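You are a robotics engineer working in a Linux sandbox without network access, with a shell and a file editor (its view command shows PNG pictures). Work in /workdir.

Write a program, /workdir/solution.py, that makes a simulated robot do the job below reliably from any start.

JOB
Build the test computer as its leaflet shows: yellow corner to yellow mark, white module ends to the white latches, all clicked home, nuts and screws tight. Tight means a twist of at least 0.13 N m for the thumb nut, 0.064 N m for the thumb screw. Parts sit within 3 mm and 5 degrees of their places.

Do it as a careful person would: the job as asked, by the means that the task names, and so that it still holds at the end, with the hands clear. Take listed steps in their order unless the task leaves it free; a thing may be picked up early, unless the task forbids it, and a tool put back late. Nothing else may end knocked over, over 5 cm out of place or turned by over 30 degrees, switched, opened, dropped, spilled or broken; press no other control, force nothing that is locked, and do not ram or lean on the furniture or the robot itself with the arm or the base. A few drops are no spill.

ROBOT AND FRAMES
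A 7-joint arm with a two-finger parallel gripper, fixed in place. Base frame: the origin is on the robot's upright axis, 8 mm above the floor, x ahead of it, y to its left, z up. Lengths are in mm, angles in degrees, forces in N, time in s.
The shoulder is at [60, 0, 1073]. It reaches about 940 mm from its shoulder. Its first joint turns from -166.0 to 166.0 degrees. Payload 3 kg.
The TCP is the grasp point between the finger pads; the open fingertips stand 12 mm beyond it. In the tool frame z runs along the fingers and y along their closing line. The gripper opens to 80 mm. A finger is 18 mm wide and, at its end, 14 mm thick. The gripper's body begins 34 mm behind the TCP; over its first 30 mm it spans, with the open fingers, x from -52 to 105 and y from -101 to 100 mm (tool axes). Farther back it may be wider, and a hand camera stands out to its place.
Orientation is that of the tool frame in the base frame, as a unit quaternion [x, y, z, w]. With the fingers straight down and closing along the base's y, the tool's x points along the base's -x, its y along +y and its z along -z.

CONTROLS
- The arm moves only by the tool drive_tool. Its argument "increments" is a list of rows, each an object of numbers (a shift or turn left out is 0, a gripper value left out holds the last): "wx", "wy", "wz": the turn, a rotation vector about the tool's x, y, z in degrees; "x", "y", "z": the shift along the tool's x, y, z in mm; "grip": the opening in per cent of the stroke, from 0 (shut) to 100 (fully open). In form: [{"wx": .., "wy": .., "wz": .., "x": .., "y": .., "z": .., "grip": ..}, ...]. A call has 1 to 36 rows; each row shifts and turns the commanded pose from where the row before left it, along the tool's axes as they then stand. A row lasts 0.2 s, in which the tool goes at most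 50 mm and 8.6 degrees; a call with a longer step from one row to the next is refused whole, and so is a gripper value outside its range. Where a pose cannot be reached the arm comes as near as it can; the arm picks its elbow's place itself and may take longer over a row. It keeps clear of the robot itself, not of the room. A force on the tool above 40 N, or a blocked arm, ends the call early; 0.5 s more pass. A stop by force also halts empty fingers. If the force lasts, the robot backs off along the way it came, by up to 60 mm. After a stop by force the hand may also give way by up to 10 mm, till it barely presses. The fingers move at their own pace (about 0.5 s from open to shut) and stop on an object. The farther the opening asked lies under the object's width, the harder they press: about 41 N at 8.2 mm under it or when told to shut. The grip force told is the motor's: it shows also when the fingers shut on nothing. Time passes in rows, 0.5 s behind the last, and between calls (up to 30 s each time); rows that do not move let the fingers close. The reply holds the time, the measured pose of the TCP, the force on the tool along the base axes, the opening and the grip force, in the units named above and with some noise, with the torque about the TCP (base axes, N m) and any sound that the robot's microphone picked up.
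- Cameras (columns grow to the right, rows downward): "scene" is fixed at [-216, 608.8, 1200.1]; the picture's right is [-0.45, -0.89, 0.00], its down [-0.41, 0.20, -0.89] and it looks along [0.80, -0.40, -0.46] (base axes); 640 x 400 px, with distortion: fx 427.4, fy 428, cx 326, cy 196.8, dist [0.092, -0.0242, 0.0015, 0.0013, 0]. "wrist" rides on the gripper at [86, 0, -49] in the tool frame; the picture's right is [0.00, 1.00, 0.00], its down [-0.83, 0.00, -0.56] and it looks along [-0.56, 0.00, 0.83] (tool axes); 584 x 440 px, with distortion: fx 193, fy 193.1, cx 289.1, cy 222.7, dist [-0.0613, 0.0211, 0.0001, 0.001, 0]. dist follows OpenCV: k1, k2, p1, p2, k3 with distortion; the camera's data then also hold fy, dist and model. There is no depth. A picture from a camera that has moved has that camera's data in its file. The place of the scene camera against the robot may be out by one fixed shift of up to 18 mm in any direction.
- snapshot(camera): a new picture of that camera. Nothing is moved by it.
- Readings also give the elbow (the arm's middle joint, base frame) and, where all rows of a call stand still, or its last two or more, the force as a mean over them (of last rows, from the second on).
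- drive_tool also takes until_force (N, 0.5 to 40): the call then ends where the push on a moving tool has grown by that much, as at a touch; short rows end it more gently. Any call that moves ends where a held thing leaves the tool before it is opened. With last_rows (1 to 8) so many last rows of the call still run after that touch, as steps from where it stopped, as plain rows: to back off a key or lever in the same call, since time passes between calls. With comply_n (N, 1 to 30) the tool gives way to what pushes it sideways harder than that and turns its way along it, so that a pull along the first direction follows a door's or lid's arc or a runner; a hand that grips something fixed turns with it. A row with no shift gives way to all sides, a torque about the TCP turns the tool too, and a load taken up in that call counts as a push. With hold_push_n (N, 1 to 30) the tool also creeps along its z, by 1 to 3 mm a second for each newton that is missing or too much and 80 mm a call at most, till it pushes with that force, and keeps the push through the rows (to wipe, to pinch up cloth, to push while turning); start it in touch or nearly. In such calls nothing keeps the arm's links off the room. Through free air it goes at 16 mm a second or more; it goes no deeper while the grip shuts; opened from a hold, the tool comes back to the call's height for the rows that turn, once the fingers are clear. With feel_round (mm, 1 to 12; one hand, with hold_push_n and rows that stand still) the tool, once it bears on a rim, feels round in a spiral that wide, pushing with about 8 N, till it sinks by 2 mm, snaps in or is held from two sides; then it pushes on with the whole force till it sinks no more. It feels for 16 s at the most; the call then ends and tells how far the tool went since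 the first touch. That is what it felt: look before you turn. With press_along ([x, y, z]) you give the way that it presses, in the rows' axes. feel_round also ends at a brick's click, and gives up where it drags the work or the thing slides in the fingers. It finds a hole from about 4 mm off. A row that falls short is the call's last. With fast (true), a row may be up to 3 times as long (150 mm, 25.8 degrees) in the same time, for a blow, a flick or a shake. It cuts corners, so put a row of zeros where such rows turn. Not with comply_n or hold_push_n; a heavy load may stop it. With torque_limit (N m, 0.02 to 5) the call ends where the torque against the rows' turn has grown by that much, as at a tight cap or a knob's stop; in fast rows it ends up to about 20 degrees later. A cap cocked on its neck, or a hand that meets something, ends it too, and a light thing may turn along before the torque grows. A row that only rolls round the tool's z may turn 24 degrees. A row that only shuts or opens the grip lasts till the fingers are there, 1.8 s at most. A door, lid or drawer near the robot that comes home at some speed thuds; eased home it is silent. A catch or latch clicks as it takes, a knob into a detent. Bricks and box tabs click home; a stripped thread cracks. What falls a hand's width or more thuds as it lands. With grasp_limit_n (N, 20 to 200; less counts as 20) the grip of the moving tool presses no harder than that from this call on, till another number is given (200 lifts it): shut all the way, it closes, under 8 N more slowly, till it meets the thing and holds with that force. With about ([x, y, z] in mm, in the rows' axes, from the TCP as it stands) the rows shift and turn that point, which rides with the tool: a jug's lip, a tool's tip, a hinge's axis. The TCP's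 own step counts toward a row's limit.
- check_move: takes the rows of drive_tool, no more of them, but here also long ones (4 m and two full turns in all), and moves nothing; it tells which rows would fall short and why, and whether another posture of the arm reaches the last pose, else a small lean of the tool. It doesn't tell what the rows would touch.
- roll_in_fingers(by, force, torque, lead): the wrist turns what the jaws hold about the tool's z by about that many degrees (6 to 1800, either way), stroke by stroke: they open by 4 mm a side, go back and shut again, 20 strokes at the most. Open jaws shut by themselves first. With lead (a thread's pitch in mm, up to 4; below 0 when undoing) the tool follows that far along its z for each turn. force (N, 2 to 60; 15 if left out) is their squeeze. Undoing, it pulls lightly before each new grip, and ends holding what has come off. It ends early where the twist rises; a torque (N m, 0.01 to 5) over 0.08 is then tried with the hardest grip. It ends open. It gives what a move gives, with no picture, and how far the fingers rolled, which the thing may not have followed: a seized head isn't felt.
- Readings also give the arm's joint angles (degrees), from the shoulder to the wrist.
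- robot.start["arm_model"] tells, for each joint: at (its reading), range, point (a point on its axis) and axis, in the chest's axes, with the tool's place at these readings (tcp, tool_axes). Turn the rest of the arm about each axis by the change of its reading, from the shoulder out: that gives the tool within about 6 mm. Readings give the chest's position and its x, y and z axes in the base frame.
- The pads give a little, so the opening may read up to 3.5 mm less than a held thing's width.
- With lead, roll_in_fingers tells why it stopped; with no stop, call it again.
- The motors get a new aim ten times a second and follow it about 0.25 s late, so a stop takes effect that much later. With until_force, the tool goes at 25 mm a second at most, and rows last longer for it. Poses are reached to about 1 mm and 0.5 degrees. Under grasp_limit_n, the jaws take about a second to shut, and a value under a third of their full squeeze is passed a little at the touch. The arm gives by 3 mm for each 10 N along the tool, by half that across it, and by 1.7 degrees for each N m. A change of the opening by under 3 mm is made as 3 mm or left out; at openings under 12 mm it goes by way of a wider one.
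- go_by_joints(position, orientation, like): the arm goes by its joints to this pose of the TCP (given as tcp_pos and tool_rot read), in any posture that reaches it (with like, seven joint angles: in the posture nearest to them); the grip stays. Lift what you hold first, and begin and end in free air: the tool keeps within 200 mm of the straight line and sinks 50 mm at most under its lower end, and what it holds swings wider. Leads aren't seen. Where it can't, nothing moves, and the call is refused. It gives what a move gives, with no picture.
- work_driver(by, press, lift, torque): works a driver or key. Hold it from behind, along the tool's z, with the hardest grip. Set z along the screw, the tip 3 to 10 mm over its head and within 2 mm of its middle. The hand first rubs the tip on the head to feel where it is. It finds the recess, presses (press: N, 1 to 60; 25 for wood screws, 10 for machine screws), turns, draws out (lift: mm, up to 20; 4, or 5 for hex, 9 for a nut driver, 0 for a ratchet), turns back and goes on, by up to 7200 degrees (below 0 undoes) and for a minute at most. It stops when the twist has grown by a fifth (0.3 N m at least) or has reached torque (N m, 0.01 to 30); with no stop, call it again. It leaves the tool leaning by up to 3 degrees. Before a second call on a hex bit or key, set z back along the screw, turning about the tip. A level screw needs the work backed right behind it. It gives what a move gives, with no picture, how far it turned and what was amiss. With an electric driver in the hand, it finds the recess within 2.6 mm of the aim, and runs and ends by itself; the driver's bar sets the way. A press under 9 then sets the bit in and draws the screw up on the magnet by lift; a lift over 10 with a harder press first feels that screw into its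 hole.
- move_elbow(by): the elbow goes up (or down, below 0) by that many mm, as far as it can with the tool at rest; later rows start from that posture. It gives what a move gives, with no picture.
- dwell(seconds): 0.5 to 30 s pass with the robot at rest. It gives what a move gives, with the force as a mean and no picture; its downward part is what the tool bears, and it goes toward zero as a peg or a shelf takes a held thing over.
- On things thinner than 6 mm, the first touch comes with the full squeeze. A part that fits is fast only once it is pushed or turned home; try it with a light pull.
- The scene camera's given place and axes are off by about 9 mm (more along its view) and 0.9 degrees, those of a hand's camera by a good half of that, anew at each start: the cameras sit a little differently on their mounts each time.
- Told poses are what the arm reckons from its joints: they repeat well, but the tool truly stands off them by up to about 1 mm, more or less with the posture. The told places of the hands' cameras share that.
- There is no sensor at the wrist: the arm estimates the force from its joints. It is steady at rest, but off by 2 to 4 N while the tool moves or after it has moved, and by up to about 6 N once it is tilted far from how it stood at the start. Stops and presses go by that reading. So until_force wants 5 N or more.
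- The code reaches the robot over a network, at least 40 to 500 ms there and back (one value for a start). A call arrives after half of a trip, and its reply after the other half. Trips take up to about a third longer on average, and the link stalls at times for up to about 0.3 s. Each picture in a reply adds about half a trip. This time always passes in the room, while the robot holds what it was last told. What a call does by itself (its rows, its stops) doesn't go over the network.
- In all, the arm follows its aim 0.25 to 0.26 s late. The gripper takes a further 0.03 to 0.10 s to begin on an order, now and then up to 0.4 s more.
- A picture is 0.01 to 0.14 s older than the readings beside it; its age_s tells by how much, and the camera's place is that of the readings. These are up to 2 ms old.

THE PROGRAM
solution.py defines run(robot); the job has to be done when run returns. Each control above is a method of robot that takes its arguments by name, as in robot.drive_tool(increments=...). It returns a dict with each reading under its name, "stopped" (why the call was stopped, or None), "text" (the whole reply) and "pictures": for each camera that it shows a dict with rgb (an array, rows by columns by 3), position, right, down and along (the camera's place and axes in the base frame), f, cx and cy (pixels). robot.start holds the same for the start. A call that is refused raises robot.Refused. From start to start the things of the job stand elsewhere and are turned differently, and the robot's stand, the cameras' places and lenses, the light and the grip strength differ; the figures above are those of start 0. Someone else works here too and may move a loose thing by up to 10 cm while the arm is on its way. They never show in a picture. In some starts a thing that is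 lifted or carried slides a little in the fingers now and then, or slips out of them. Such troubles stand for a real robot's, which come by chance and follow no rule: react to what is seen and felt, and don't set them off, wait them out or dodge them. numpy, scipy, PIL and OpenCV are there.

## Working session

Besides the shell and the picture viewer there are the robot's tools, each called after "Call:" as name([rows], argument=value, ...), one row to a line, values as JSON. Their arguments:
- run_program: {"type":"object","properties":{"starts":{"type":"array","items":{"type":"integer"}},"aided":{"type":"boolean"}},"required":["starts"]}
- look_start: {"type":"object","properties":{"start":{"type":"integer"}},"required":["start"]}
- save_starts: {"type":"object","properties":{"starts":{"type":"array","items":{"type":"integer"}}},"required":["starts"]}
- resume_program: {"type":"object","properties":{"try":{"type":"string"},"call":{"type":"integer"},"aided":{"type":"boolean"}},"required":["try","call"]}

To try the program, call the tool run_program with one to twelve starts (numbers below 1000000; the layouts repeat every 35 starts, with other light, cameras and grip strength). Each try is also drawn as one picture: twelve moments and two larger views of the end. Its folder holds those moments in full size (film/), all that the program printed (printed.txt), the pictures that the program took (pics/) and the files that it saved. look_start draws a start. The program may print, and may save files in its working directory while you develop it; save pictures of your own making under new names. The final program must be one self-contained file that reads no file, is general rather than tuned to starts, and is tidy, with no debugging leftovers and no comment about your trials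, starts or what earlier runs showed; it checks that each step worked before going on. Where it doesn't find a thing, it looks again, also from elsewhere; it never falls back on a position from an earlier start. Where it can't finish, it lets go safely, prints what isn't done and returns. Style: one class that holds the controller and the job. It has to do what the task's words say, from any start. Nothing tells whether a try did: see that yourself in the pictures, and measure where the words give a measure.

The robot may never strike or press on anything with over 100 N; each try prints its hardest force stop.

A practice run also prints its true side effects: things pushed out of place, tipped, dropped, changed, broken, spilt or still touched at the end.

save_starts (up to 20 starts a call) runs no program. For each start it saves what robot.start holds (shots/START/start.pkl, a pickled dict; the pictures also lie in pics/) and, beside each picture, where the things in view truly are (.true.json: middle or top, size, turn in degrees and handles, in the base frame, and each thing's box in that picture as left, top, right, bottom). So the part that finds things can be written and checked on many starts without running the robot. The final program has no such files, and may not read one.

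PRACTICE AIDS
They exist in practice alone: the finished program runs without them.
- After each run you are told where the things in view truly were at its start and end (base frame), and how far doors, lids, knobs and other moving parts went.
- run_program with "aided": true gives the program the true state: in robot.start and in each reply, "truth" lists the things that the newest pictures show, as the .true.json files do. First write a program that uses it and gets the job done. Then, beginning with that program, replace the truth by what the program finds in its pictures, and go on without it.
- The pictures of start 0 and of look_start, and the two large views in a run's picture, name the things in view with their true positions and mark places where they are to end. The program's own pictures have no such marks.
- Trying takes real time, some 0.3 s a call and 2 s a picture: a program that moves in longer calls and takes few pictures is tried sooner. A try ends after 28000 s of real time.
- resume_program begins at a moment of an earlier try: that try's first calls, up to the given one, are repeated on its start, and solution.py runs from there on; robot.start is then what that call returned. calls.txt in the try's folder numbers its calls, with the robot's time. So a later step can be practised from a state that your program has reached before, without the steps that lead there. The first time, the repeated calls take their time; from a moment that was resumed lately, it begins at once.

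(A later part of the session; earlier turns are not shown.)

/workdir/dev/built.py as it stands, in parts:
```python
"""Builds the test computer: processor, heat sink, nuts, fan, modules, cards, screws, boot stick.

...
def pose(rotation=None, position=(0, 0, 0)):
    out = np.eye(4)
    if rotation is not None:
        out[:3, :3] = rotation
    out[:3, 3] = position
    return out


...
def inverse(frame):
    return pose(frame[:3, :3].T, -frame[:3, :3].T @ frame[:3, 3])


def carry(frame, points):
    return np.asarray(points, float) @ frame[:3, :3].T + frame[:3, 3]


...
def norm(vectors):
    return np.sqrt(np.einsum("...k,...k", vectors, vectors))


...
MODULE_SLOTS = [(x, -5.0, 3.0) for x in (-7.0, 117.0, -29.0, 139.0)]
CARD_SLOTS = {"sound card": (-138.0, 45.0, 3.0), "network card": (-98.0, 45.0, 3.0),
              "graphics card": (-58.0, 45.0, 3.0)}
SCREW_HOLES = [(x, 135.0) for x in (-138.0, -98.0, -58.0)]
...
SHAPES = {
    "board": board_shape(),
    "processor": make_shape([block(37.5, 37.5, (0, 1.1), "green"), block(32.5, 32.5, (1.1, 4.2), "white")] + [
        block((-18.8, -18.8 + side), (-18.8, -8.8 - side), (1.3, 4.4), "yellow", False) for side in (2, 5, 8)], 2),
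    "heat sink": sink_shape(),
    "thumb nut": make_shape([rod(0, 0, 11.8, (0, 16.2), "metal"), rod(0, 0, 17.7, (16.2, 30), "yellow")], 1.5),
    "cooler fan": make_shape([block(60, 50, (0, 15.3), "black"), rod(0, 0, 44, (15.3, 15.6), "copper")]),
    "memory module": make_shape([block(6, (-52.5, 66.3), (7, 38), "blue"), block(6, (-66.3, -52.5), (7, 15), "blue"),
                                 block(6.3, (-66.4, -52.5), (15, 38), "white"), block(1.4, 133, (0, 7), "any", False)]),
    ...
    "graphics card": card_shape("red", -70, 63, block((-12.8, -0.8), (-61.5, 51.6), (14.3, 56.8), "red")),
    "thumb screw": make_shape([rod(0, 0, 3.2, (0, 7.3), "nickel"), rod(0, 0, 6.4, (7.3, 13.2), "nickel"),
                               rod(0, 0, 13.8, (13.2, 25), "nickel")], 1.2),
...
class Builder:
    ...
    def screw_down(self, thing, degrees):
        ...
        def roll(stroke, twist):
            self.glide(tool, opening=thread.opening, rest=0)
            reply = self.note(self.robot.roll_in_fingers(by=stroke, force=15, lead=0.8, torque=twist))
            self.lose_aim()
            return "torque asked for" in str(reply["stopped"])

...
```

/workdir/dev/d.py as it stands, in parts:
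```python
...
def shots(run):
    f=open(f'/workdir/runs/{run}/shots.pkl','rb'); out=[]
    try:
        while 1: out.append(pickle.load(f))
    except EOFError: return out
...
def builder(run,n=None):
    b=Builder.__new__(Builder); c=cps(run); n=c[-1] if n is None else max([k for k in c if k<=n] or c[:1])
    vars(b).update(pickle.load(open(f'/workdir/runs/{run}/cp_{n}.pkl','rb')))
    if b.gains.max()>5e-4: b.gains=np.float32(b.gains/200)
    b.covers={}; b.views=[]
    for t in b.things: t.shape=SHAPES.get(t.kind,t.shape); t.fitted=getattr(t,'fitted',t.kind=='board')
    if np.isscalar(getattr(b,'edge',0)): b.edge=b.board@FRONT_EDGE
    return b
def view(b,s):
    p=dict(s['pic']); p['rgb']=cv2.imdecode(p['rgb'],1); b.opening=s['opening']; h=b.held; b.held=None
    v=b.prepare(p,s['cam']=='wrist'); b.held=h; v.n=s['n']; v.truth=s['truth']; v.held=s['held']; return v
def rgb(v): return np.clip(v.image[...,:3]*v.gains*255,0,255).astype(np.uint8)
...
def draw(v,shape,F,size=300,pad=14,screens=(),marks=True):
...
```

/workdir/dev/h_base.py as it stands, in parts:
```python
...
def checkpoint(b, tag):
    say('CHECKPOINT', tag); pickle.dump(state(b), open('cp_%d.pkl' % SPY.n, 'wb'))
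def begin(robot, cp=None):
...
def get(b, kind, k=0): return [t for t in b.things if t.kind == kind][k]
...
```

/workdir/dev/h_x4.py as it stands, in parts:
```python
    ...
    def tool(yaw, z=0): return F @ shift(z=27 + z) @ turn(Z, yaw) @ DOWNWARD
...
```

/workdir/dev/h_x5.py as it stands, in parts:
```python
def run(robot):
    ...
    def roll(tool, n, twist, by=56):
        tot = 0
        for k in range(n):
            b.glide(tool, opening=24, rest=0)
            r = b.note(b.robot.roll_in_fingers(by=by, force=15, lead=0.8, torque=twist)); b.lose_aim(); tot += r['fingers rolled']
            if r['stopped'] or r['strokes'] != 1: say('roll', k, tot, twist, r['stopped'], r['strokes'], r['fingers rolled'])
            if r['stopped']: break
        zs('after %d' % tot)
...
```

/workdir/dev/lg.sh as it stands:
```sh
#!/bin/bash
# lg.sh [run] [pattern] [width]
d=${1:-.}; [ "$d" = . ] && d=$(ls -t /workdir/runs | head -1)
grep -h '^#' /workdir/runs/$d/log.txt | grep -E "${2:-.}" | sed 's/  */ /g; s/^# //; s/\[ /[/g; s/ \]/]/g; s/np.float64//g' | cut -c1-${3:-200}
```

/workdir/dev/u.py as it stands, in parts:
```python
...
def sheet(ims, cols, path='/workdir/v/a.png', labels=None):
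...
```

```bash
cd /workdir; cat > dev/L.py <<'EOF'
#!/usr/bin/env python3
"""L.py RUN [from [to]] : one line per move"""
import sys,re
run=sys.argv[1]; lo=int(sys.argv[2]) if len(sys.argv)>2 else 0; hi=int(sys.argv[3]) if len(sys.argv)>3 else 1e9
kind=sys.argv[4] if len(sys.argv)>4 else ''
SH={'thumb screw':'screw','thumb nut':'nut','memory module':'mod','heat sink':'sink','cooler fan':'fan','graphics card':'gfx','sound card':'snd','network card':'net','processor':'cpu','boot stick':'stick'}
def nums(s): return [float(x) for x in re.findall(r'-?\d+\.?\d*',s)]
def V(s,n=3,f='%.0f'): return ','.join(f%x for x in nums(s)[:n])
line=[];pegs=0;last=None;rep=0
def flush():
    global line,last,rep
    s=' '.join(line); line=[]
    if s and kind in s:
        key=re.sub(r'[-\d.,]+','',s)
        rep=rep+1 if key==last and '!' in s else 0; last=key
        if rep<2: print(s)
for l in open(f'/workdir/runs/{run}/log.txt'):
    if l[0]!='#':
        m=re.search(r"'heard': '([^']*)'",l)
        if m and l.split()[0].isdigit() and lo<=int(l.split()[0])<=hi: line.append('<'+m.group(1)+'>')
        continue
    l=l.replace('np.float64','')
    _,n,t,rest=l.strip().split(' ',3); n=int(n)
    if not lo<=n<=hi: continue
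    for a,b in SH.items(): rest=rest.replace(a,b)
    w=rest.split(); B=re.findall(r'\[[^\]]*\]',rest)
    if w[0]=='close': line.append(f'{n}:{w[1]}{w[2] if w[2][0].isdigit() else ""}@{V(B[0]) if B else None}')
    elif w[0]=='PLAN': line.append(f'{w[2].upper()}{w[3]}({V(B[0])};{V(B[1])})->{V(B[2],2)}')
    elif w[0]=='hover': line.append(f'h{w[2]}')
    elif w[0]=='closed': line.append(f'c{w[1]}/{w[3]}')
    elif w[0]=='in':
        e=re.search(r'ERR (\[[^\]]*\])',rest); e=nums(e.group(1)) if e else [0]
        if 'True' in rest or max(map(abs,e))>1.6: line.append(f'{n}:'+('SLID' if 'True' in rest else 'ERR')+','.join('%.1f'%x for x in e))
    elif w[0]=='peg': pegs+=1
    elif w[0]=='eased': line.append(f'{n}:p{pegs}e({V(B[0],3,"%.1f")})'); pegs=0
    elif w[0]=='INSPECT': line.append(f'I{w[2]}({V(B[0],3,"%.1f")})'+(f'z{-nums(B[2])[2]:.1f}' if len(B)>2 else ''))
    elif w[0]=='rolled': line.append('T' if 'asked for' in rest else ('r' if "'stopped'" not in rest else 'R:'+rest.split("'stopped': ")[1][:50]))
    elif w[0]=='MISHAP': line.append(f'{n}:! '+re.sub(r'; the commanded[^\[]*|stopped in |\'|carry_out, ','',rest[7:].replace("'",'')))
    elif w[0]=='CHECKPOINT':
        if 'done' in rest: line.append(f'cp{n}'); flush()
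    elif w[0] in('base','press','end','level'): pass
    else: line.append(f'{n}:'+re.sub(r' +',' ',rest)[:110])
flush()
EOF
chmod +x dev/L.py; dev/L.py 030_start8; dev/lg.sh 030_start8 'in hand thumb screw|base' 200 | awk '$1>900 && $1<1060' | cut -d' ' -f1,3- | sed 's/in hand thumb screw//; s/ z \[.*//'
```

```text
24:scene 0.5 [-8.9 29.5 -0.8] ypr [-0.6 -0.1 0.9] 73:card@-311,139,-22 73:STOCK [('label fee', (0.9)), ('network c', (0.9))] 82:cpu2.83@214,-139,-9 FIT46(0,0,11;-90,0,180)->55,-5 h2.51 c36.5/37.5 98:p1e(0.1,0.6,-0.3) I1.14(0.1,0.4,-0.2)z-0.7 cp110
119:sink2.3@408,134,-22 MOVE52(1,0,30;180,-15,180)->450,-120 h2.11 c56.0/56 cp140
149:sink1.95@450,-120,-22 FIT28(0,0,31;180,0,180)->55,-5 h1.57 c55.7/56 173:p1e(-1.1,-1.1,-0.3) I1.86(-1.0,-0.8,-0.4)z-0.4 cp185
194:nut1.82@341,-189,-13 MOVE119(-6,0,22;0,76,0)->-360,-151 h1.26 c16.8/17.6 207:SLID0.1,-0.5,-1.1 cp216
225:nut1.14@-361,-153,-14 FIT103(-7,0,25;180,41,180)->55,-57 h2.55 c16.8/17.7 246:p1e(1.1,-0.1,4.6) I0.93(0.0,-0.1,-0.8)z-0.5 cp338
347:nut1.61@148,-152,-13 MOVE176(-4,0,15;90,0,90)->-360,-151 h2.25 c29.6/30.0 cp366
375:nut1.15@-360,-154,-13 FIT69(-7,0,25;180,41,180)->55,47 h2.43 c16.5/17.7 396:p1e(-0.0,0.2,4.2) I1.59(-0.1,0.4,-0.7)z-0.5 cp488
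T T T r I1.92(-0.0,0.1,-0.5)z0.1 528:fan1.53@376,-38,-22 FIT50(0,0,15;180,0,180)->54,-6 h1.69 c49.3/50 <snap> 547:p1e(0.3,0.3,0.3) I1.2(-0.0,-0.1,0.6)z0.3 cp559
568:mod0.87@246,6,-16 FIT110(0,0,42;-90,0,180)->-7,-5 h5.48 c5.5/6 <snap> 592:p0e(-0.1,-0.1,0.2) I4.21(-0.2,-0.2,0.3)z0.5 cp604
613:mod0.84@272,7,-16 FIT57(0,0,42;-90,0,180)->117,-5 h5.57 c5.5/6 <snap> 638:p0e(0.2,0.6,0.2) I2.43(-0.3,-0.1,-0.0)z-0.5 cp650
659:mod1.51@220,5,-16 FIT21(0,0,42;-90,0,180)->-29,-5 h5.43 c5.5/6 <snap> 683:p0e(-0.3,0.2,0.6) I3.03(0.3,0.1,0.7)z0.5 cp695
704:mod0.93@299,9,-16 FIT21(0,0,42;-90,0,180)->139,-5 h5.66 c5.5/6 <snap> 728:p0e(0.1,0.1,0.5) I3.03(0.0,-0.1,-0.2)z-0.5 cp740
749:snd1.12@-356,135,-15 FIT22(0,0,55;-90,0,180)->-138,45 h0.99 c1.4/1.6 <snap> 772:p0e(-0.1,0.4,-0.2) I1.91(-0.5,0.1,0.2)z0.0 cp784
793:gfx1.53@-267,142,-16 FIT24(-6,0,53;-90,0,180)->-58,45 h1.08 c13.9/13.5 <snap> 816:p0e(-0.7,-0.5,0.5) I1.8(-0.2,-0.0,0.2)z0.0 cp828
837:net1.84@-312,139,-16 FIT53(0,0,49;-90,0,180)->-98,45 h0.92 c1.4/1.6 <snap> 860:p0e(-0.1,0.0,0.4) I1.86(-0.1,-0.5,0.9)z0.0 cp872
881:screw1.2@-356,-22,-15 MOVE160(-8,0,17;0,76,0)->395,-56 h1.76 c12.8/13.8 cp900
909:screw1.2@397,-54,-14 FIT139(-9,0,22;180,41,180)->-138,135 h1.5 c12.8/13.5 923:SLID-3.4,-0.7,0.1 950:p13e(2.5,-0.1,5.0) r r T T I0.57(-0.2,-0.3,-1.2)z-0.6 cp974
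983:screw1.34@-213,25,-14 MOVE161(-8,0,17;0,76,0)->395,-56 h1.23 c12.8/13.8 cp1001
1010:screw1.27@394,-57,-14 FIT135(-9,0,22;180,41,180)->-98,135 h1.53 c12.5/13.5 1018:SLID-0.1,0.4,-4.7 1021:ERR-4.5,-0.7,0.2 1024:ERR-4.5,-0.6,0.5 1052:p13e(-1.2,-0.0,7.8) 1054:SLID-8.4,-1.0,1.6 1057:ERR-8.1,-0.4,2.1 1085:p13e(0.9,0.2,8.6) 1087:ERR-8.3,-0.6,2.1 1090:ERR-7.5,-0.9,1.8 1118:p13e(-0.6,1.3,8.5) 1120:ERR-7.6,-0.4,1.9 1123:ERR-8.4,-1.1,1.7 1151:p13e(-0.7,0.9,8.9) 1152:! the screw did not go home [insert] cp1160
1170:screw1.08@-449,-145,-14 1179:screw1.11@-449,-145,-15 MOVE299(-8,-3,13;-73,34,-80)->-363,-151 h1.47 c12.5/25.4 1189:SLID11.1,2.3,-0.5 1192:SLID-14.0,-4.8,1.5 cp1199
1208:screw1.17@-362,-128,-15 FIT139(-9,0,21;180,46,180)->-98,135 h1.73 c12.5/13.5 1216:SLID-0.8,-0.6,-3.2 1219:ERR-4.3,-0.1,0.6 1222:ERR-3.7,-0.8,1.1 1248:p13e(3.0,-0.5,5.4) r r T T I0.7(-0.3,-0.5,-1.1)z-0.7 cp1272
1281:screw1.22@-400,-86,-15 MOVE172(-9,0,18;180,-64,0)->395,-56 h1.22 c12.8/13.8 cp1301
1310:screw1.22@396,-55,-14 FIT136(-9,0,21;180,46,180)->-58,135 h1.48 c12.5/13.5 1342:p8e(0.6,-0.2,4.7) r r T T I0.68(-0.6,-0.9,-0.8)z-0.7 cp1366
1375:stick1.37@346,-124,-17 FIT24(0,0,40;180,0,180)->55,-100 h3.32 c8.4/8.4 <snap> 1395:p1e(0.2,0.4,1.9) I1.93(0.8,-0.3,1.7)z2.3 cp1407
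1407:END [[], [], [], [], [], [], [], []]
917  12.8 False [((0.33), '-0.3 -0.5 -0.2d'), ((0.35), '-2.7 1.8 -3.8d')] ERR [0.4 0.3 1.6] yaw -6.0 tilt 90
920  12.8 False [((0.3), '0.1 0.2 0.0d'), ((0.35), '-2.8 3.5 -3.0d')] ERR [0.9 0.1 1.3] yaw 26.0 tilt 0
920 base 0.37 [-0. -0.15 0.12]
923  12.8 True [((0.3), '0.1 0.2 0.1d'), ((0.36), '-2.9 3.2 -2.2d')] ERR [-3.4 -0.7 0.1] yaw 26.0 tilt 0
923 base 0.37 [0.12 -0.24 -0.02]
991  12.5 False [((0.48), '0.0 -0.0 -0.1d'), ((0.47), '0.5 -0.1 -0.8d')] ERR [0.1 -0.6 1.1] yaw 94.0 tilt 90
994  12.5 False [((0.47), '-0.0 0.2 0.1d'), ((0.52), '-0.5 0.5 2.3d')] ERR [0. -0.3 0.7] yaw 178.0 tilt 90
1018  12.5 True [((0.28), '-0.1 -0.2 -0.1d'), ((0.39), '-4.4 2.0 -0.7d')] ERR [-0.1 0.4 -4.7] yaw 170.0 tilt 90
1021  12.5 False [((0.37), '0.2 0.3 0.1d'), ((0.4), '-2.8 1.8 0.5d')] ERR [-4.5 -0.7 0.2] yaw -4.0 tilt 1
1021 base 0.29 [-0.52 -0.01 -0.14]
1024  12.5 False [((0.37), '0.1 0.1 0.0d'), ((0.41), '0.4 0.9 -5.9d')] ERR [-4.5 -0.6 0.5] yaw -4.0 tilt 1
1024 base 0.3 [-0.5 -0.23 -0.1]
1054  12.8 True [((0.33), '0.1 0.0 0.0d'), ((0.39), '-3.8 1.6 0.5d')] ERR [-8.4 -1. 1.6] yaw -5.0 tilt 1
1054 base 0.29 [-0.49 -0.09 -0.07]
1057  12.8 False [((0.4), '0.0 0.0 0.0d'), ((0.42), '2.0 -0.7 -1.1d')] ERR [-8.1 -0.4 2.1] yaw -5.0 tilt 0
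1057 base 0.31 [-0.67 -0.07 0.06]
```

```bash
cd /workdir; for s in 9 23; do echo "== $s"; dev/L.py 030_start$s | grep -E '!|SLID|ERR|GIVE|BOARD|JOINTS|STOCK' | cut -c1-420; done; echo; dev/L.py 030_start23 0 9999 mod
```

```text
== 9
24:scene 0.44 [-1.7 2.2 -9.4] ypr [ 0.2 0.7 -0.3] 60:STOCK [('screw sta', (0.8)), ('sink', (0.9)), ('nut', (0.8))] 69:cpu1.95@258,-137,-8 FIT46(0,0,11;0,0,180)->55,-5 h1.47 c36.2/37.5 85:p1e(-0.0,0.1,-0.0) I0.88(-0.3,-0.1,0.4)z-0.3 cp97
106:sink1.5@399,188,-22 MOVE162(0,0,28;0,0,-173)->375,-105 h1.22 c57.6/56 117:SLID1.8,-0.7,-0.6 cp125
179:nut1.5@487,-89,-13 FIT125(-7,0,25;180,46,180)->55,-57 h1.88 c16.8/17.7 186:! row 4: the held thing left the tool[pick, glide, drive] cp187
355:nut1.34@-2,211,-13 MOVE253(-4,-0,23;90,-70,90)->355,-120 h1.25 c16.6/21.3 363:SLID3.6,-0.8,-0.2 366:ERR2.2,2.6,-1.5 cp374
383:nut1.08@353,-127,-13 FIT49(-7,0,25;0,-41,180)->55,47 h0.0 386:! the nut is not where it was [pick] cp387
396:nut1.25@353,-127,-13 FIT61(-7,0,25;0,-46,180)->55,47 h1.57 c16.6/17.7 405:SLID0.3,4.1,0.9 408:ERR2.6,0.7,-3.4 411:ERR2.9,0.1,-3.8 413:p1e(-0.4,-0.3,12.1) 415:ERR2.9,0.3,-3.9 418:ERR2.7,0.4,-3.5 420:p1e(0.2,0.1,11.7) 422:ERR2.3,0.8,-3.6 425:ERR3.0,1.2,-3.8 428:p1e(-0.1,-0.2,11.6) 430:ERR2.9,0.5,-4.1 433:ERR1.8,0.3,-4.5 435:p1e(-0.4,0.0,11.2) 436:! the nut did not go home [insert] cp444
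692:mod1.08@200,61,-16 701:mod0.63@251,58,-16 710:mod0.72@226,60,-16 710:GIVE UP Traceback (most recent call last): 710:END [[], [], [], [], [('mod', (117.0, -5.0, 3.0)), ('mod', (-29.0, -5.0, 3.0)), ('mod', (139.0, -5.0, 3.0))], 
== 23
24:scene 0.53 [ 8.2 15.7 6.5] ypr [-0.5 1.1 -0.2] 60:STOCK [('card rack', (0.5))] 69:cpu4.1@229,-146,-9 FIT46(0,0,11;-90,0,180)->55,-5 h3.38 c36.4/37.5 86:p1e(0.5,0.7,-0.7) I1.33(0.2,0.3,-0.1)z-0.5 cp98
107:sink2.43@412,155,-22 MOVE353(-31,0,39;0,-30,-173)->450,15 h2.33 c57.1/56 116:SLID3.3,2.4,-8.6 119:ERR3.2,1.8,-8.5 cp131
140:sink1.59@452,10,-27 FIT32(0,0,31;180,0,180)->55,-5 h1.27 c56.4/56 148:SLID-2.1,0.1,-4.7 151:SLID-3.7,2.5,-5.1 154:ERR-4.4,3.0,-5.8 158:p1e(-0.3,0.4,13.1) 160:SLID-3.5,3.1,-4.6 163:ERR-3.2,2.9,-4.0 167:p1e(-0.9,0.4,13.7) 169:ERR-3.6,3.0,-4.7 172:ERR-3.0,2.4,-4.8 175:p1e(-0.6,0.3,13.2) 177:ERR-2.6,2.2,-4.4 180:ERR-2.7,1.7,-4.6 185:p1e(-1.8,-0.3,12.9) 186:! the sink did not go home [insert] cp193
202:sink2.24@-448,-86,-22 FIT33(0,0,31;0,0,180)->55,-5 h1.74 c55.9/56 212:! row 5: the held thing left the tool[insert, travel, glide, drive] cp213
222:sink0.7@-459,-16,-59 231:sink0.46@-446,-18,-46 249:sink0.74@-441,-28,-30 MOVE235(3,0,31;180,-30,180)->450,-105 h0.59 253:! row 8: the force on the tool changed by as much as was asked[pick, settle, glide, drive] cp255
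264:sink0.96@-442,-32,-30 MOVE216(1,0,30;180,-15,180)->-450,-89 h0.78 268:! row 8: the force on the tool passed its limit at 40 N (the readings are from after the stop)[pick, settle, glide, drive] cp270
279:sink1.18@-441,-32,-30 MOVE229(1,0,30;0,15,180)->-450,-89 h0.27 282:! the sink is not where it was [pick] cp283
292:sink1.23@-441,-33,-28 MOVE269(17,0,34;0,15,180)->450,-105 h0.63 c57.1/56 300:SLID-0.2,0.2,-3.1 303:ERR-0.7,1.2,-3.0 cp312
738:mod0.91@298,133,-16 FIT111(0,0,42;-90,0,180)->-7,-5 h5.18 c5.8/6 746:ERR-0.1,-1.8,0.7 767:p0e(0.1,-1.0,-1.2) I4.09(-0.5,0.1,2.3)z2.7 cp779
788:mod1.92@247,138,-16 FIT60(0,0,42;-90,0,180)->117,-5 h4.93 c5.8/6 796:ERR-0.3,-1.8,0.8 <snap> 813:p0e(0.2,0.3,-0.3) I2.76(-0.8,-0.8,0.1)z-0.3 cp825
924:snd1.27@-338,64,-16 FIT21(0,0,55;-90,0,180)->-138,45 h1.42 c1.5/1.6 932:SLID-0.4,-3.7,3.6 936:SLID0.3,-0.7,0.8 <snap> 947:p0e(0.3,-0.8,1.2) I2.11(-0.1,-0.5,1.6)z1.2 cp959
968:net1.12@-297,83,-16 FIT27(0,0,49;-90,0,180)->-98,45 h1.26 c1.5/1.6 976:SLID-0.5,-2.8,5.6 980:SLID0.0,-1.0,0.6 <snap> 991:p0e(0.4,-0.2,0.9) I2.95(-0.3,0.0,0.8)z0.2 cp1003
1056:screw1.49@-292,-120,-15 MOVE159(-6,0,19;180,-90,0)->324,-54 h0.52 c12.9/13.8 1067:SLID-0.5,0.4,-0.5 cp1074
1083:screw1.02@326,-52,-14 FIT137(-9,0,21;180,46,180)->-138,135 h0.89 c12.9/13.5 1094:ERR1.8,-0.4,-0.1 1097:ERR1.7,-0.5,0.1 1100:p1e(-0.9,-0.1,4.7) r r T T I0.96(0.5,0.0,-1.3)z-0.5 cp1124
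1133:screw1.3@-246,-32,-14 MOVE172(-8,0,21;180,76,180)->399,-69 h1.31 c12.8/13.8 1144:SLID-0.1,2.2,-2.8 cp1154
1213:screw1.22@-105,193,-15 1213:GIVE UP Traceback (most recent call last): 1213:END [[], [], [], [], [], [], [('screw', (-58.0, 135.0, 64.7))], [('stick', (55.0, -100.0, 3.0))]]

738:mod0.91@298,133,-16 FIT111(0,0,42;-90,0,180)->-7,-5 h5.18 c5.8/6 746:ERR-0.1,-1.8,0.7 767:p0e(0.1,-1.0,-1.2) I4.09(-0.5,0.1,2.3)z2.7 cp779
788:mod1.92@247,138,-16 FIT60(0,0,42;-90,0,180)->117,-5 h4.93 c5.8/6 796:ERR-0.3,-1.8,0.8 <snap> 813:p0e(0.2,0.3,-0.3) I2.76(-0.8,-0.8,0.1)z-0.3 cp825
834:mod1.32@273,136,-16 FIT22(0,0,42;-90,0,180)->-29,-5 h4.96 c5.8/6 <snap> 859:p0e(0.2,0.6,-0.3) I3.77(-0.0,-0.1,-0.2)z-0.3 cp871
880:mod1.39@324,130,-16 FIT25(0,0,42;-90,0,180)->139,-5 h5.2 c5.8/6 <snap> 903:p0e(0.2,0.0,1.8) I3.06(-0.7,-1.0,0.5)z0.7 cp915
```

```bash
cd /workdir; dev/lg.sh 030_start23 '' 200 | awk '($1>=741 && $1<=767) || ($1>=805 && $1<=813)' | cut -d' ' -f1,3- | sed 's/ T \[[^]]*\]//; s/memory module//' | cut -c1-150; for s in 1 2 4 6 8 9 21 23; do dev/lg.sh 030_start$s closed | head -1; done; cat > dev/ih.py <<'EOF'
from d import *
ims=[];L=[]
for a in sys.argv[1:]:
    r,ns=a.split(':'); S={s['n']:s for s in shots(r)}
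    for n in map(int,ns.split(',')):
        b=builder(r,n); n=min(S,key=lambda k:abs(k-n)); v=view(b,S[n])
        if v.held: kind,g=v.held; ims.append(draw(v,SHAPES[kind],(v.tool if S[n]['cam']=='wrist' else view(b,S[n-1]).tool)@g,330,pad=25))
        else: ims.append(cv2.resize(rgb(v),(330,249),interpolation=cv2.INTER_AREA))
        L.append(r[9:]+':%d'%n)
sheet(ims,min(4,len(ims)),labels=L)
EOF
export OMP_NUM_THREADS=1 OPENBLAS_NUM_THREADS=1; cd dev; python3 ih.py 030_start23:116,138,148,210,932,976 030_start9:363,405
```

```text
741 hover  5.18 0.91 [0.2 -1.2 1.1] ERR [0. -0.8 0.4] yaw -42.0 tilt 0 z [746.0, 784.0]
743 closed 5.8 want 6 25.8 [1.5, -1.9, -0.1]
746 in hand  5.8 False [((0.47), '0.1 -0.4 0.4d'), ((0.5), '0.7 -1.1 0.6d')] ERR [-0.1 -1.8 0.7] yaw -42.0 tilt 1 z [806.0, 844.0] was ERR [0.1 -1.6 0
750 in hand  5.8 False [((0.55), '0.1 -0.2 -0.1d'), ((0.55), '0.3 -0.4 -0.1d')] ERR [-0.1 -1.4 1.] yaw -36.0 tilt 1 z [809.0, 848.0] was ERR [-0. -1.3
750 base 0.49 [-0.26 -0.2 0.32]
752 CHECKPOINT over 
754 in hand  5.8 False [((0.5), '-0.2 0.1 -0.1d'), ((0.49), '-0.3 0.1 -0.3d')] ERR [-0.2 -0.8 1.] yaw -36.0 tilt 1 z [778.0, 817.0] was ERR [-0.4 -0.9
754 base 0.44 [-0.58 -0.26 0.36]
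756 end back [0. -0. 7.4] ypr [0.2 -0. 2.6] F [3.67, 0.5, -1.67] op 5.6 {}
757 level [-0. -0.8 6.1] ypr [-0. -0.1 0.1] F [-0.09, -1.12, 6.59] op 5.6 {}
758 press [0.2 -0.4 5.1] ypr [-0. -0.3 0.2] F [-0.35, -4.08, 12.87] op 5.6 {}
759 press [0.1 -0.3 4.3] ypr [-0. -0.1 0.4] F [-1.65, -3.39, 17.48] op 5.6 {}
760 press [0.2 -0.5 3.9] ypr [-0. -0.2 0.6] F [-1.35, -4.31, 22.73] op 5.6 {}
761 press [0.3 -1. 2.3] ypr [-0. -0.2 0.6] F [-2.95, -5.33, 27.33] op 5.6 {}
762 press [0.4 -0.8 2.2] ypr [-0. -0.4 0.8] F [-0.37, -2.15, 28.67] op 5.6 {}
763 press [0.3 -0.6 1.2] ypr [-0. -0.4 0.9] F [0.8, -2.56, 29.27] op 5.6 {}
764 press [0.4 -0.5 -0.1] ypr [-0. -0.4 0.9] F [0.65, -2.69, 29.14] op 5.6 {}
765 press [0.4 -0.5 -0.3] ypr [-0. -0.4 0.9] F [0.46, -2.91, 29.31] op 5.6 {}
766 press [0.3 -0.5 -1.2] ypr [-0.1 -0.4 1.] F [-0.65, -4.19, 31.55] op 5.8 {}
767 eased [0.1 -1. -1.2] ypr [-0.1 -0. 0.2] F [0.13, -2.73, 0.77] op 5.8 {}
806 end back [0.1 -0.3 7.7] ypr [0.1 0. 2.3] F [3.38, 2.38, 2.6] op 5.6 {}
807 level [0.3 -0.8 6.4] ypr [-0. 0.1 0.2] F [-0.1, -0.39, 8.36] op 5.6 {}
808 press [0.4 -0.3 5.] ypr [-0.1 -0.2 -0.] F [0.33, -2.32, 13.02] op 5.6 {}
809 press [0.4 -0. 4.] ypr [-0.1 -0.2 0.2] F [-1.43, -3.18, 16.7] op 5.6 {}
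810 press [0. 0.9 2.8] ypr [-0. -0.3 0.2] F [-0.08, -2.7, 17.85] op 5.6 {}
811 press [0.1 1.1 1.9] ypr [-0.1 -0.3 0.5] F [0.31, -2.27, 22.11] op 5.6 {}
812 press [0.3 0.5 -0.2] ypr [-0.1 -0.4 0.6] F [-1.0, -4.99, 24.25] op 5.6 {'heard': 'snap'}
813 eased [0.2 0.3 -0.3] ypr [-0. 0. 0.3] F [1.0, 0.47, 0.36] op 5.6 {}
74 t=93 closed 36.3 want 37.5 42.9 [-0.1, -1.3, -0.9]
74 t=92 closed 36.2 want 37.5 39.3 [-0.2, -1.3, 2.4]
74 t=84 closed 36.4 want 37.5 36.2 [-1.3, -1.5, 1.0]
74 t=94 closed 36.2 want 37.5 44.8 [-0.9, -2.5, 2.7]
87 t=105 closed 36.5 want 37.5 30.5 [-0.1, 0.4, -0.8]
74 t=107 closed 36.2 want 37.5 39.2 [1.4, -1.1, 0.4]
74 t=96 closed 36.1 want 37.5 42.2 [-0.4, 0.7, 0.0]
74 t=104 closed 36.4 want 37.5 25.9 [1.1, -0.1, -0.8]
```

View /workdir/v/a.png

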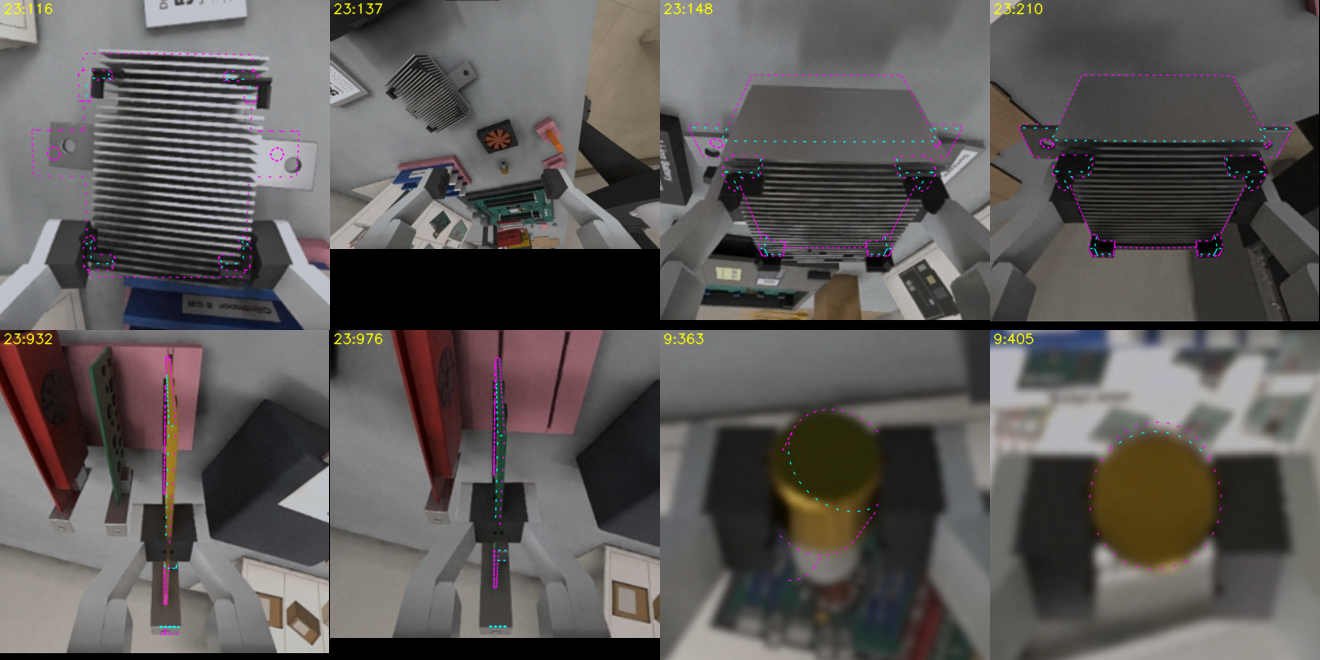

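```bash
cd /workdir; for s in 6 1 2 4 21; do echo "== $s"; dev/L.py 030_start$s | grep -E '!|SLID|ERR|GIVE|BOARD|JOINTS|MOVE.*(gfx|snd|net)|(gfx|snd|net).*MOVE' | sed 's/it found no way there; nothing moved/NOWAY/; s/is not where it was/GONE/; s/the held thing left the tool/LEFT/; s/, glide, drive//' | cut -c1-260 | head -11; done
```

```text
== 6
274:nut1.54@271,193,-13 MOVE107(-6,0,22;180,-76,0)->364,85 h1.33 c16.6/17.6 281:! row 4: LEFT[pick] cp282
704:snd1.27@-345,144,-16 FIT21(0,0,55;-90,0,180)->-138,45 h0.94 c1.3/1.6 712:SLID-1.8,-0.7,2.9 716:ERR-1.7,-0.8,0.8 729:p0e(-0.1,-1.8,5.0) <snap> 743:p0e(-0.1,-0.2,2.6) I2.03(-0.3,-0.0,1.6)z1.7 cp755
808:net4.39@-314,-204,-17 MOVE180(9,20,26;90,-0,-90)->-403,-162 h4.64 c51.8/52.9 818:! row 24: LEFT[put_down, travel] cp819
828:net1.46@-420,-144,-15 837:net4.08@-390,-160,-18 MOVE177(9,20,26;-90,0,90)->-433,-162 h4.92 c51.8/52.9 cp857
866:net4.2@-433,-161,-18 FIT127(0,0,54;-90,0,180)->-98,45 872:BY JOINTS 18.0 874:! NOWAY [pick, travel, go_by_joints, call, call, _answer] cp875
884:net4.11@-433,-161,-18 FIT157(0,0,54;-90,0,180)->-98,45 890:BY JOINTS 18.0 892:! NOWAY [pick, travel, go_by_joints, call, call, _answer] cp893
1361:GIVE UP Traceback (most recent call last): 1361:END [[], [], [], [], [], [('net', (-98.0, 45.0, 3.0))], [('screw', (-138.0, 135.0, 64.7)), ('screw', (-98.0, 1
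== 1
107:sink2.96@414,63,-22 FIT29(0,0,31;0,0,180)->55,-5 h2.65 c55.8/56 118:SLID0.4,-0.6,0.3 131:p1e(-0.8,-0.4,-0.7) I1.91(-0.9,-0.0,-0.4)z-0.3 cp143
303:nut1.71@123,194,-13 MOVE159(-4,0,15;90,0,90)->-400,-121 h2.16 c29.4/30.0 <thud> 313:! row 15: LEFT[put_down, travel] cp314
608:mod0.99@286,112,-16 FIT48(0,0,42;-90,0,180)->117,-5 h6.11 c5.3/6 615:! row 4: LEFT[pick] cp616
759:snd1.41@-338,104,-16 FIT22(0,0,55;-90,0,180)->-138,45 h0.99 c1.6/1.6 771:ERR0.3,-0.5,3.0 775:ERR0.3,-0.3,2.8 785:p0e(-0.3,0.6,5.5) 788:ERR-0.4,-1.0,2.8 792:ERR-0.3,-0.9,2.8 801:p0e(-0.2,1.2,5.6) 804:ERR0.4,-0.5,3.1 808:ERR-0.4,-0.9,2.8 <snap> 815:p0e(-0.8,
880:gfx2.24@-223,44,-6 MOVE321(7,90,68;-90,0,90)->-371,-159 h1.1 884:! row 8: the force on the tool changed by as much as was asked[pick, settle] cp886
895:gfx2.18@-223,45,-6 MOVE373(16,78,52;0,-75,0)->-371,-159 h3.2 c0.9/1.5 903:SLID-2.1,2.9,-3.9 906:ERR4.2,0.4,-3.1 cp921
930:gfx2.11@-373,-161,-9 FIT86(-6,0,53;-90,0,180)->-58,45 h0.0 933:! the gfx GONE [pick] cp934
943:gfx2.36@-373,-162,-9 FIT202(-6,0,53;-90,0,180)->-58,45 h0.0 946:! the gfx GONE [pick] cp947
1073:gfx1.05@-365,-165,-9 MOVE464(12,-33,32;-105,0,90)->-431,-159 h0.22 1076:! the gfx GONE [pick] cp1077
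1086:gfx2.35@-373,-162,-9 FIT1401(-6,0,53;-90,0,180)->-58,45 h0.0 1089:! the gfx GONE [pick] cp1090
1099:gfx2.29@-373,-162,-9 FIT1521(-6,0,53;-90,0,180)->-58,45 h0.0 1102:! the gfx GONE [pick] cp1103
== 2
106:sink2.62@385,80,-22 FIT29(0,0,31;180,0,180)->55,-5 h0.03 109:! the sink GONE [pick] cp110
T r T T I2.02(0.0,-0.5,-0.4)z0.3 503:fan1.68@411,-69,-22 FIT45(0,0,15;90,0,180)->56,-6 h1.98 c59.2/60 512:SLID-1.4,0.0,-2.6 515:ERR-1.1,-0.7,-2.9 519:ERR-1.8,-0.7,-1.8 526:p1e(-0.1,0.9,0.9) I1.37(1.0,3.2,2.1)z3.5 537:! the fan is not on its seat [inspect] cp53
I1.39(0.3,-0.1,-0.4)z0.8 556:fan1.3@56,-2,46 FIT57(0,0,15;-90,0,180)->56,-6 h1.61 c59.2/60 564:SLID2.6,1.6,-2.0 567:ERR1.2,0.9,-2.5 570:ERR2.2,1.4,-1.9 <snap> 576:p1e(0.5,1.4,-1.4) 587:BOARD MOVED [-0.7 -0.3 0. ] ypr [-0.2 -0. -0. ] I1.41(0.3,0.7,-0.3)z1.8 cp5
641:mod1.3@294,81,-16 FIT101(0,0,42;-90,0,180)->117,-5 h6.41 c5.5/6 665:p0e(0.6,-0.4,4.9) 681:p0e(0.0,-0.0,4.0) 684:SLID0.7,-0.4,-0.9 <snap> 696:p0e(-0.7,-0.5,-0.7) I2.89(0.3,-0.0,-0.2)z0.9 cp708
761:mod1.63@242,81,-16 FIT22(0,0,42;-90,0,180)->139,-5 h6.15 c5.5/6 769:SLID2.2,1.9,-4.0 773:ERR2.4,1.7,-3.1 777:ERR2.0,1.1,-2.9 786:p0e(0.6,0.4,2.2) 789:SLID0.1,-0.4,-1.7 802:p0e(0.4,1.0,4.5) 805:ERR0.7,0.5,-2.2 809:ERR0.9,0.2,-1.9 817:p0e(-0.7,-0.8,4.1) 820:
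849:mod3.84@421,-28,-22 FIT31(0,0,42;90,0,180)->139,-5 h5.74 c5.5/6 860:SLID-1.1,0.1,-4.3 864:ERR-0.1,-0.3,-3.0 868:ERR-0.4,-0.6,-2.8 <snap> 877:p0e(-0.1,0.5,-2.3) I3.11(0.2,-0.3,-0.7)z0.9 cp889
898:gfx2.44@-314,-207,-8 MOVE131(5,20,32;90,-0,-90)->-400,-160 h2.61 c62.2/63.0 cp917
920:! the arm fell short [next_move, examine, close_views, look, travel, glide] cp921
930:gfx2.26@-400,-159,-8 FIT112(-6,0,58;-90,0,180)->-58,45 936:BY JOINTS 18.0 938:! NOWAY [pick, travel, go_by_joints, call, call, _answer] cp939
948:gfx1.96@-400,-159,-8 FIT233(-6,0,58;-90,0,180)->-58,45 954:BY JOINTS 18.0 956:! NOWAY [pick, travel, go_by_joints, call, call, _answer] cp957
966:net4.86@-346,16,-7 MOVE321(9,92,68;-75,0,90)->390,-154 h5.01 c1.0/1.5 cp987
== 4
107:sink2.53@408,47,-22 FIT30(0,0,31;0,0,180)->55,-5 h2.09 c55.8/56 114:! row 4: LEFT[pick] cp122
213:nut1.57@266,-59,-13 MOVE73(-7,0,26;180,64,180)->-375,-150 h2.03 c16.8/17.6 221:BY JOINTS 13.8 223:! NOWAY [put_down, travel, go_by_joints, call, call, _answer] cp230
391:nut1.29@-361,-154,-12 FIT65(-7,0,25;180,41,180)->55,47 h2.51 c16.7/17.7 397:! row 5: LEFT[pick] cp399
408:nut1.35@-361,-154,-13 FIT204(-7,0,25;180,41,180)->55,47 h2.33 c16.7/17.7 419:SLID0.0,-1.6,-0.3 439:p5e(1.6,0.1,4.1) I1.73(-0.1,0.2,-0.9)z0.1 cp531
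622:mod0.94@241,84,-16 FIT50(0,0,42;-90,0,180)->-7,-5 h4.02 c5.4/6 629:! row 4: LEFT[pick] cp630
906:net4.75@-226,92,-7 MOVE404(16,78,52;0,-75,0)->-382,-159 h5.74 c0.7/1.5 cp926
935:net4.86@-381,-159,-18 FIT160(0,0,54;-90,0,180)->-98,45 940:BY JOINTS 18.0 942:! NOWAY [pick, travel, go_by_joints, call, call, _answer] cp943
952:net5.05@-381,-159,-18 FIT281(0,0,54;-90,0,180)->-98,45 957:BY JOINTS 18.0 959:! NOWAY [pick, travel, go_by_joints, call, call, _answer] cp960
1122:net1.54@-387,-160,-17 MOVE235(9,20,26;-90,0,90)->-382,-159 h0.0 1125:! the net GONE [pick] cp1126
1135:net4.34@-382,-159,-18 FIT1474(0,0,54;-90,0,180)->-98,45 1140:BY JOINTS 18.0 1142:! NOWAY [pick, travel, go_by_joints, call, call, _answer] cp1143
1152:net4.92@-382,-159,-18 FIT1597(0,0,54;-90,0,180)->-98,45 1157:BY JOINTS 18.0 1159:! NOWAY [pick, travel, go_by_joints, call, call, _answer] cp1160
== 21
151:nut1.84@450,24,-13 MOVE107(-7,0,26;180,64,180)->-330,-150 h1.81 c16.6/17.6 159:BY JOINTS 17.8 161:! NOWAY [put_down, travel, go_by_joints, call, call, _answer] cp168
299:nut1.54@439,130,-13 MOVE75(-6,0,24;0,-76,180)->352,-122 h1.95 c16.6/17.6 307:SLID2.7,2.0,-4.0 310:ERR0.6,4.6,-3.4 cp319
328:nut1.63@354,-123,-13 FIT54(-7,0,25;0,-41,180)->55,47 h0.0 331:! the nut GONE [pick] cp332
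341:nut1.66@355,-124,-13 FIT66(-7,0,25;0,-46,180)->55,47 h1.98 c16.5/17.7 349:SLID0.7,4.7,2.3 352:ERR1.5,0.2,-5.8 355:ERR1.9,-0.1,-4.9 359:p1e(-1.1,0.3,10.2) 361:ERR1.9,-0.1,-5.0 364:ERR2.3,0.1,-5.7 368:p1e(-0.7,-0.2,10.1) 370:ERR2.1,0.2,-5.4 373:ERR2.4,0.9,-5
632:mod1.3@245,-1,-16 FIT58(0,0,42;-90,0,180)->-7,-5 h5.36 c5.5/6 640:SLID0.0,0.1,-4.5 644:SLID-0.6,-0.1,-0.1 <snap> 656:p0e(0.3,-0.2,-0.5) I4.25(-0.5,-0.4,-0.3)z1.1 cp668
677:mod1.82@219,3,-16 FIT110(0,0,42;-90,0,180)->117,-5 h4.83 c5.5/6 685:SLID-0.5,-0.0,-3.8 689:SLID-0.1,-0.4,-1.1 <snap> 701:p0e(0.2,0.1,-0.0) I2.94(-0.3,-0.5,0.0)z1.1 cp713
766:mod1.01@296,-9,-16 FIT22(0,0,42;-90,0,180)->139,-5 h4.97 c5.5/6 774:SLID0.6,-0.4,-4.4 778:SLID-0.6,-0.3,-0.6 <snap> 790:p0e(0.2,-0.2,-0.3) I3.3(-0.3,-0.6,-0.4)z1.1 cp802
899:net4.15@-379,-94,-18 MOVE184(9,20,26;-90,0,90)->-433,-163 h4.51 c51.7/52.9 cp919
928:net4.61@-434,-164,-18 FIT132(0,0,54;-90,0,180)->-98,45 h0.0 931:! the net GONE [pick] cp932
941:net4.86@-434,-164,-18 FIT178(0,0,49;-90,0,180)->-98,45 h0.0 944:! the net GONE [pick] cp945
1110:net4.84@-434,-164,-18 FIT971(0,0,54;-90,0,180)->-98,45 1112:! row 16: the arm was blocked (arm near the robots body)[pick, travel] cp1113
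```

```bash
cd /workdir/dev; cat > t17.py <<'EOF'
from d import *
TN={'memory module':'long memory module'}
cases=[]
for r in sorted(x.split('/')[-1] for p in sys.argv[1:] for x in glob.glob('/workdir/runs/'+p+'*')):
    S=shots(r); g0=None; prev=None
    for i,s in enumerate(S):
        if not s['held']: g0=None; continue
        if s['cam']!='wrist': continue
        kind,g=s['held']; new=g0 is None
        if new: g0=g; prev=np.zeros(3); b=builder(r,s['n'])
        p=s['pic']; told=pose(np.column_stack([p['right'],p['down'],p['along']]),p['position']); tool=told@inverse(b.mount)
        T=[t for t in s['truth'] if t['name']==TN.get(kind,kind)]
        if not T: continue
        c=carry(tool@g0,SHAPES[kind].middle); T=min(T,key=lambda t:norm(c-t['centre'])); e=(T['centre']-c)@tool[:3,:3]
        cases.append((r,s['n'],kind,new))
        if norm(e-prev)>2.0: print(r[9:],s['n'],kind,'first' if new else '','moved',np.round(e-prev,1),'gravity',np.round(-tool[2,:3],1),'tilt',T['tilt'])
        prev=e
print(len(cases),sum(c[3] for c in cases))
EOF
python3 t17.py 028 030
```

```text
6 353 thumb nut first moved [ 0.9 -0.6 -2.4] gravity [-0.8  0.   0.7] tilt 90
6 357 thumb nut  moved [0.1 1.1 2. ] gravity [ 0.7 -0.   0.8] tilt 2
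1 118 heat sink  moved [-0.7 -0.3  4.7] gravity [-0.  0.  1.] tilt 0
1 524 cooler fan first moved [ 0.1 -0.2  3.3] gravity [0. 0. 1.] tilt 0
1 770 sound card  moved [1.2 0.4 2.9] gravity [0. 0. 1.] tilt 4
1 903 graphics card first moved [-0.8  0.5  2.8] gravity [-0.3 -0.1  1. ] tilt 90
2 608 memory module  moved [0.2 0.1 3.5] gravity [0. 0. 1.] tilt 0
2 1026 sound card  moved [-0.6  0.8  3.3] gravity [-0.1 -0.   1. ] tilt 90
23 116 heat sink first moved [-0.5  3.  -0.5] gravity [-0.5  0.1  0.9] tilt 0
23 148 heat sink first moved [-1.3  0.7 -4.9] gravity [0. 0. 1.] tilt 0
23 300 heat sink first moved [-3.1 -0.1 -5.8] gravity [ 0.3 -0.1  0.9] tilt 0
23 556 thumb nut  moved [2.2 0.1 0.5] gravity [ 0.7 -0.   0.8] tilt 0
4 419 thumb nut  moved [-1.8 -0.3  0.8] gravity [ 0.7 -0.   0.8] tilt 7
8 1189 thumb screw first moved [ 8.7 -1.3 -1.5] gravity [0. 0. 1.] tilt 90
9 117 heat sink  moved [ 0.2 -0.4  2.1] gravity [0. 0. 1.] tilt 3
9 363 thumb nut first moved [ 0.4  2.6 -0.4] gravity [-0.  0.  1.] tilt 89
9 408 thumb nut  moved [0.9 0.3 2.5] gravity [-0.8 -0.   0.6] tilt 8
447 151
```

```bash
cd /workdir; sed -n '/^def make_view/,/^def fit_shape/p' src/b_vision.py | sed -n '1,215p' | grep -v '^$' | sed -n '1,22p;/^def in_sight/,$p'
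```

```text
(no output)
```

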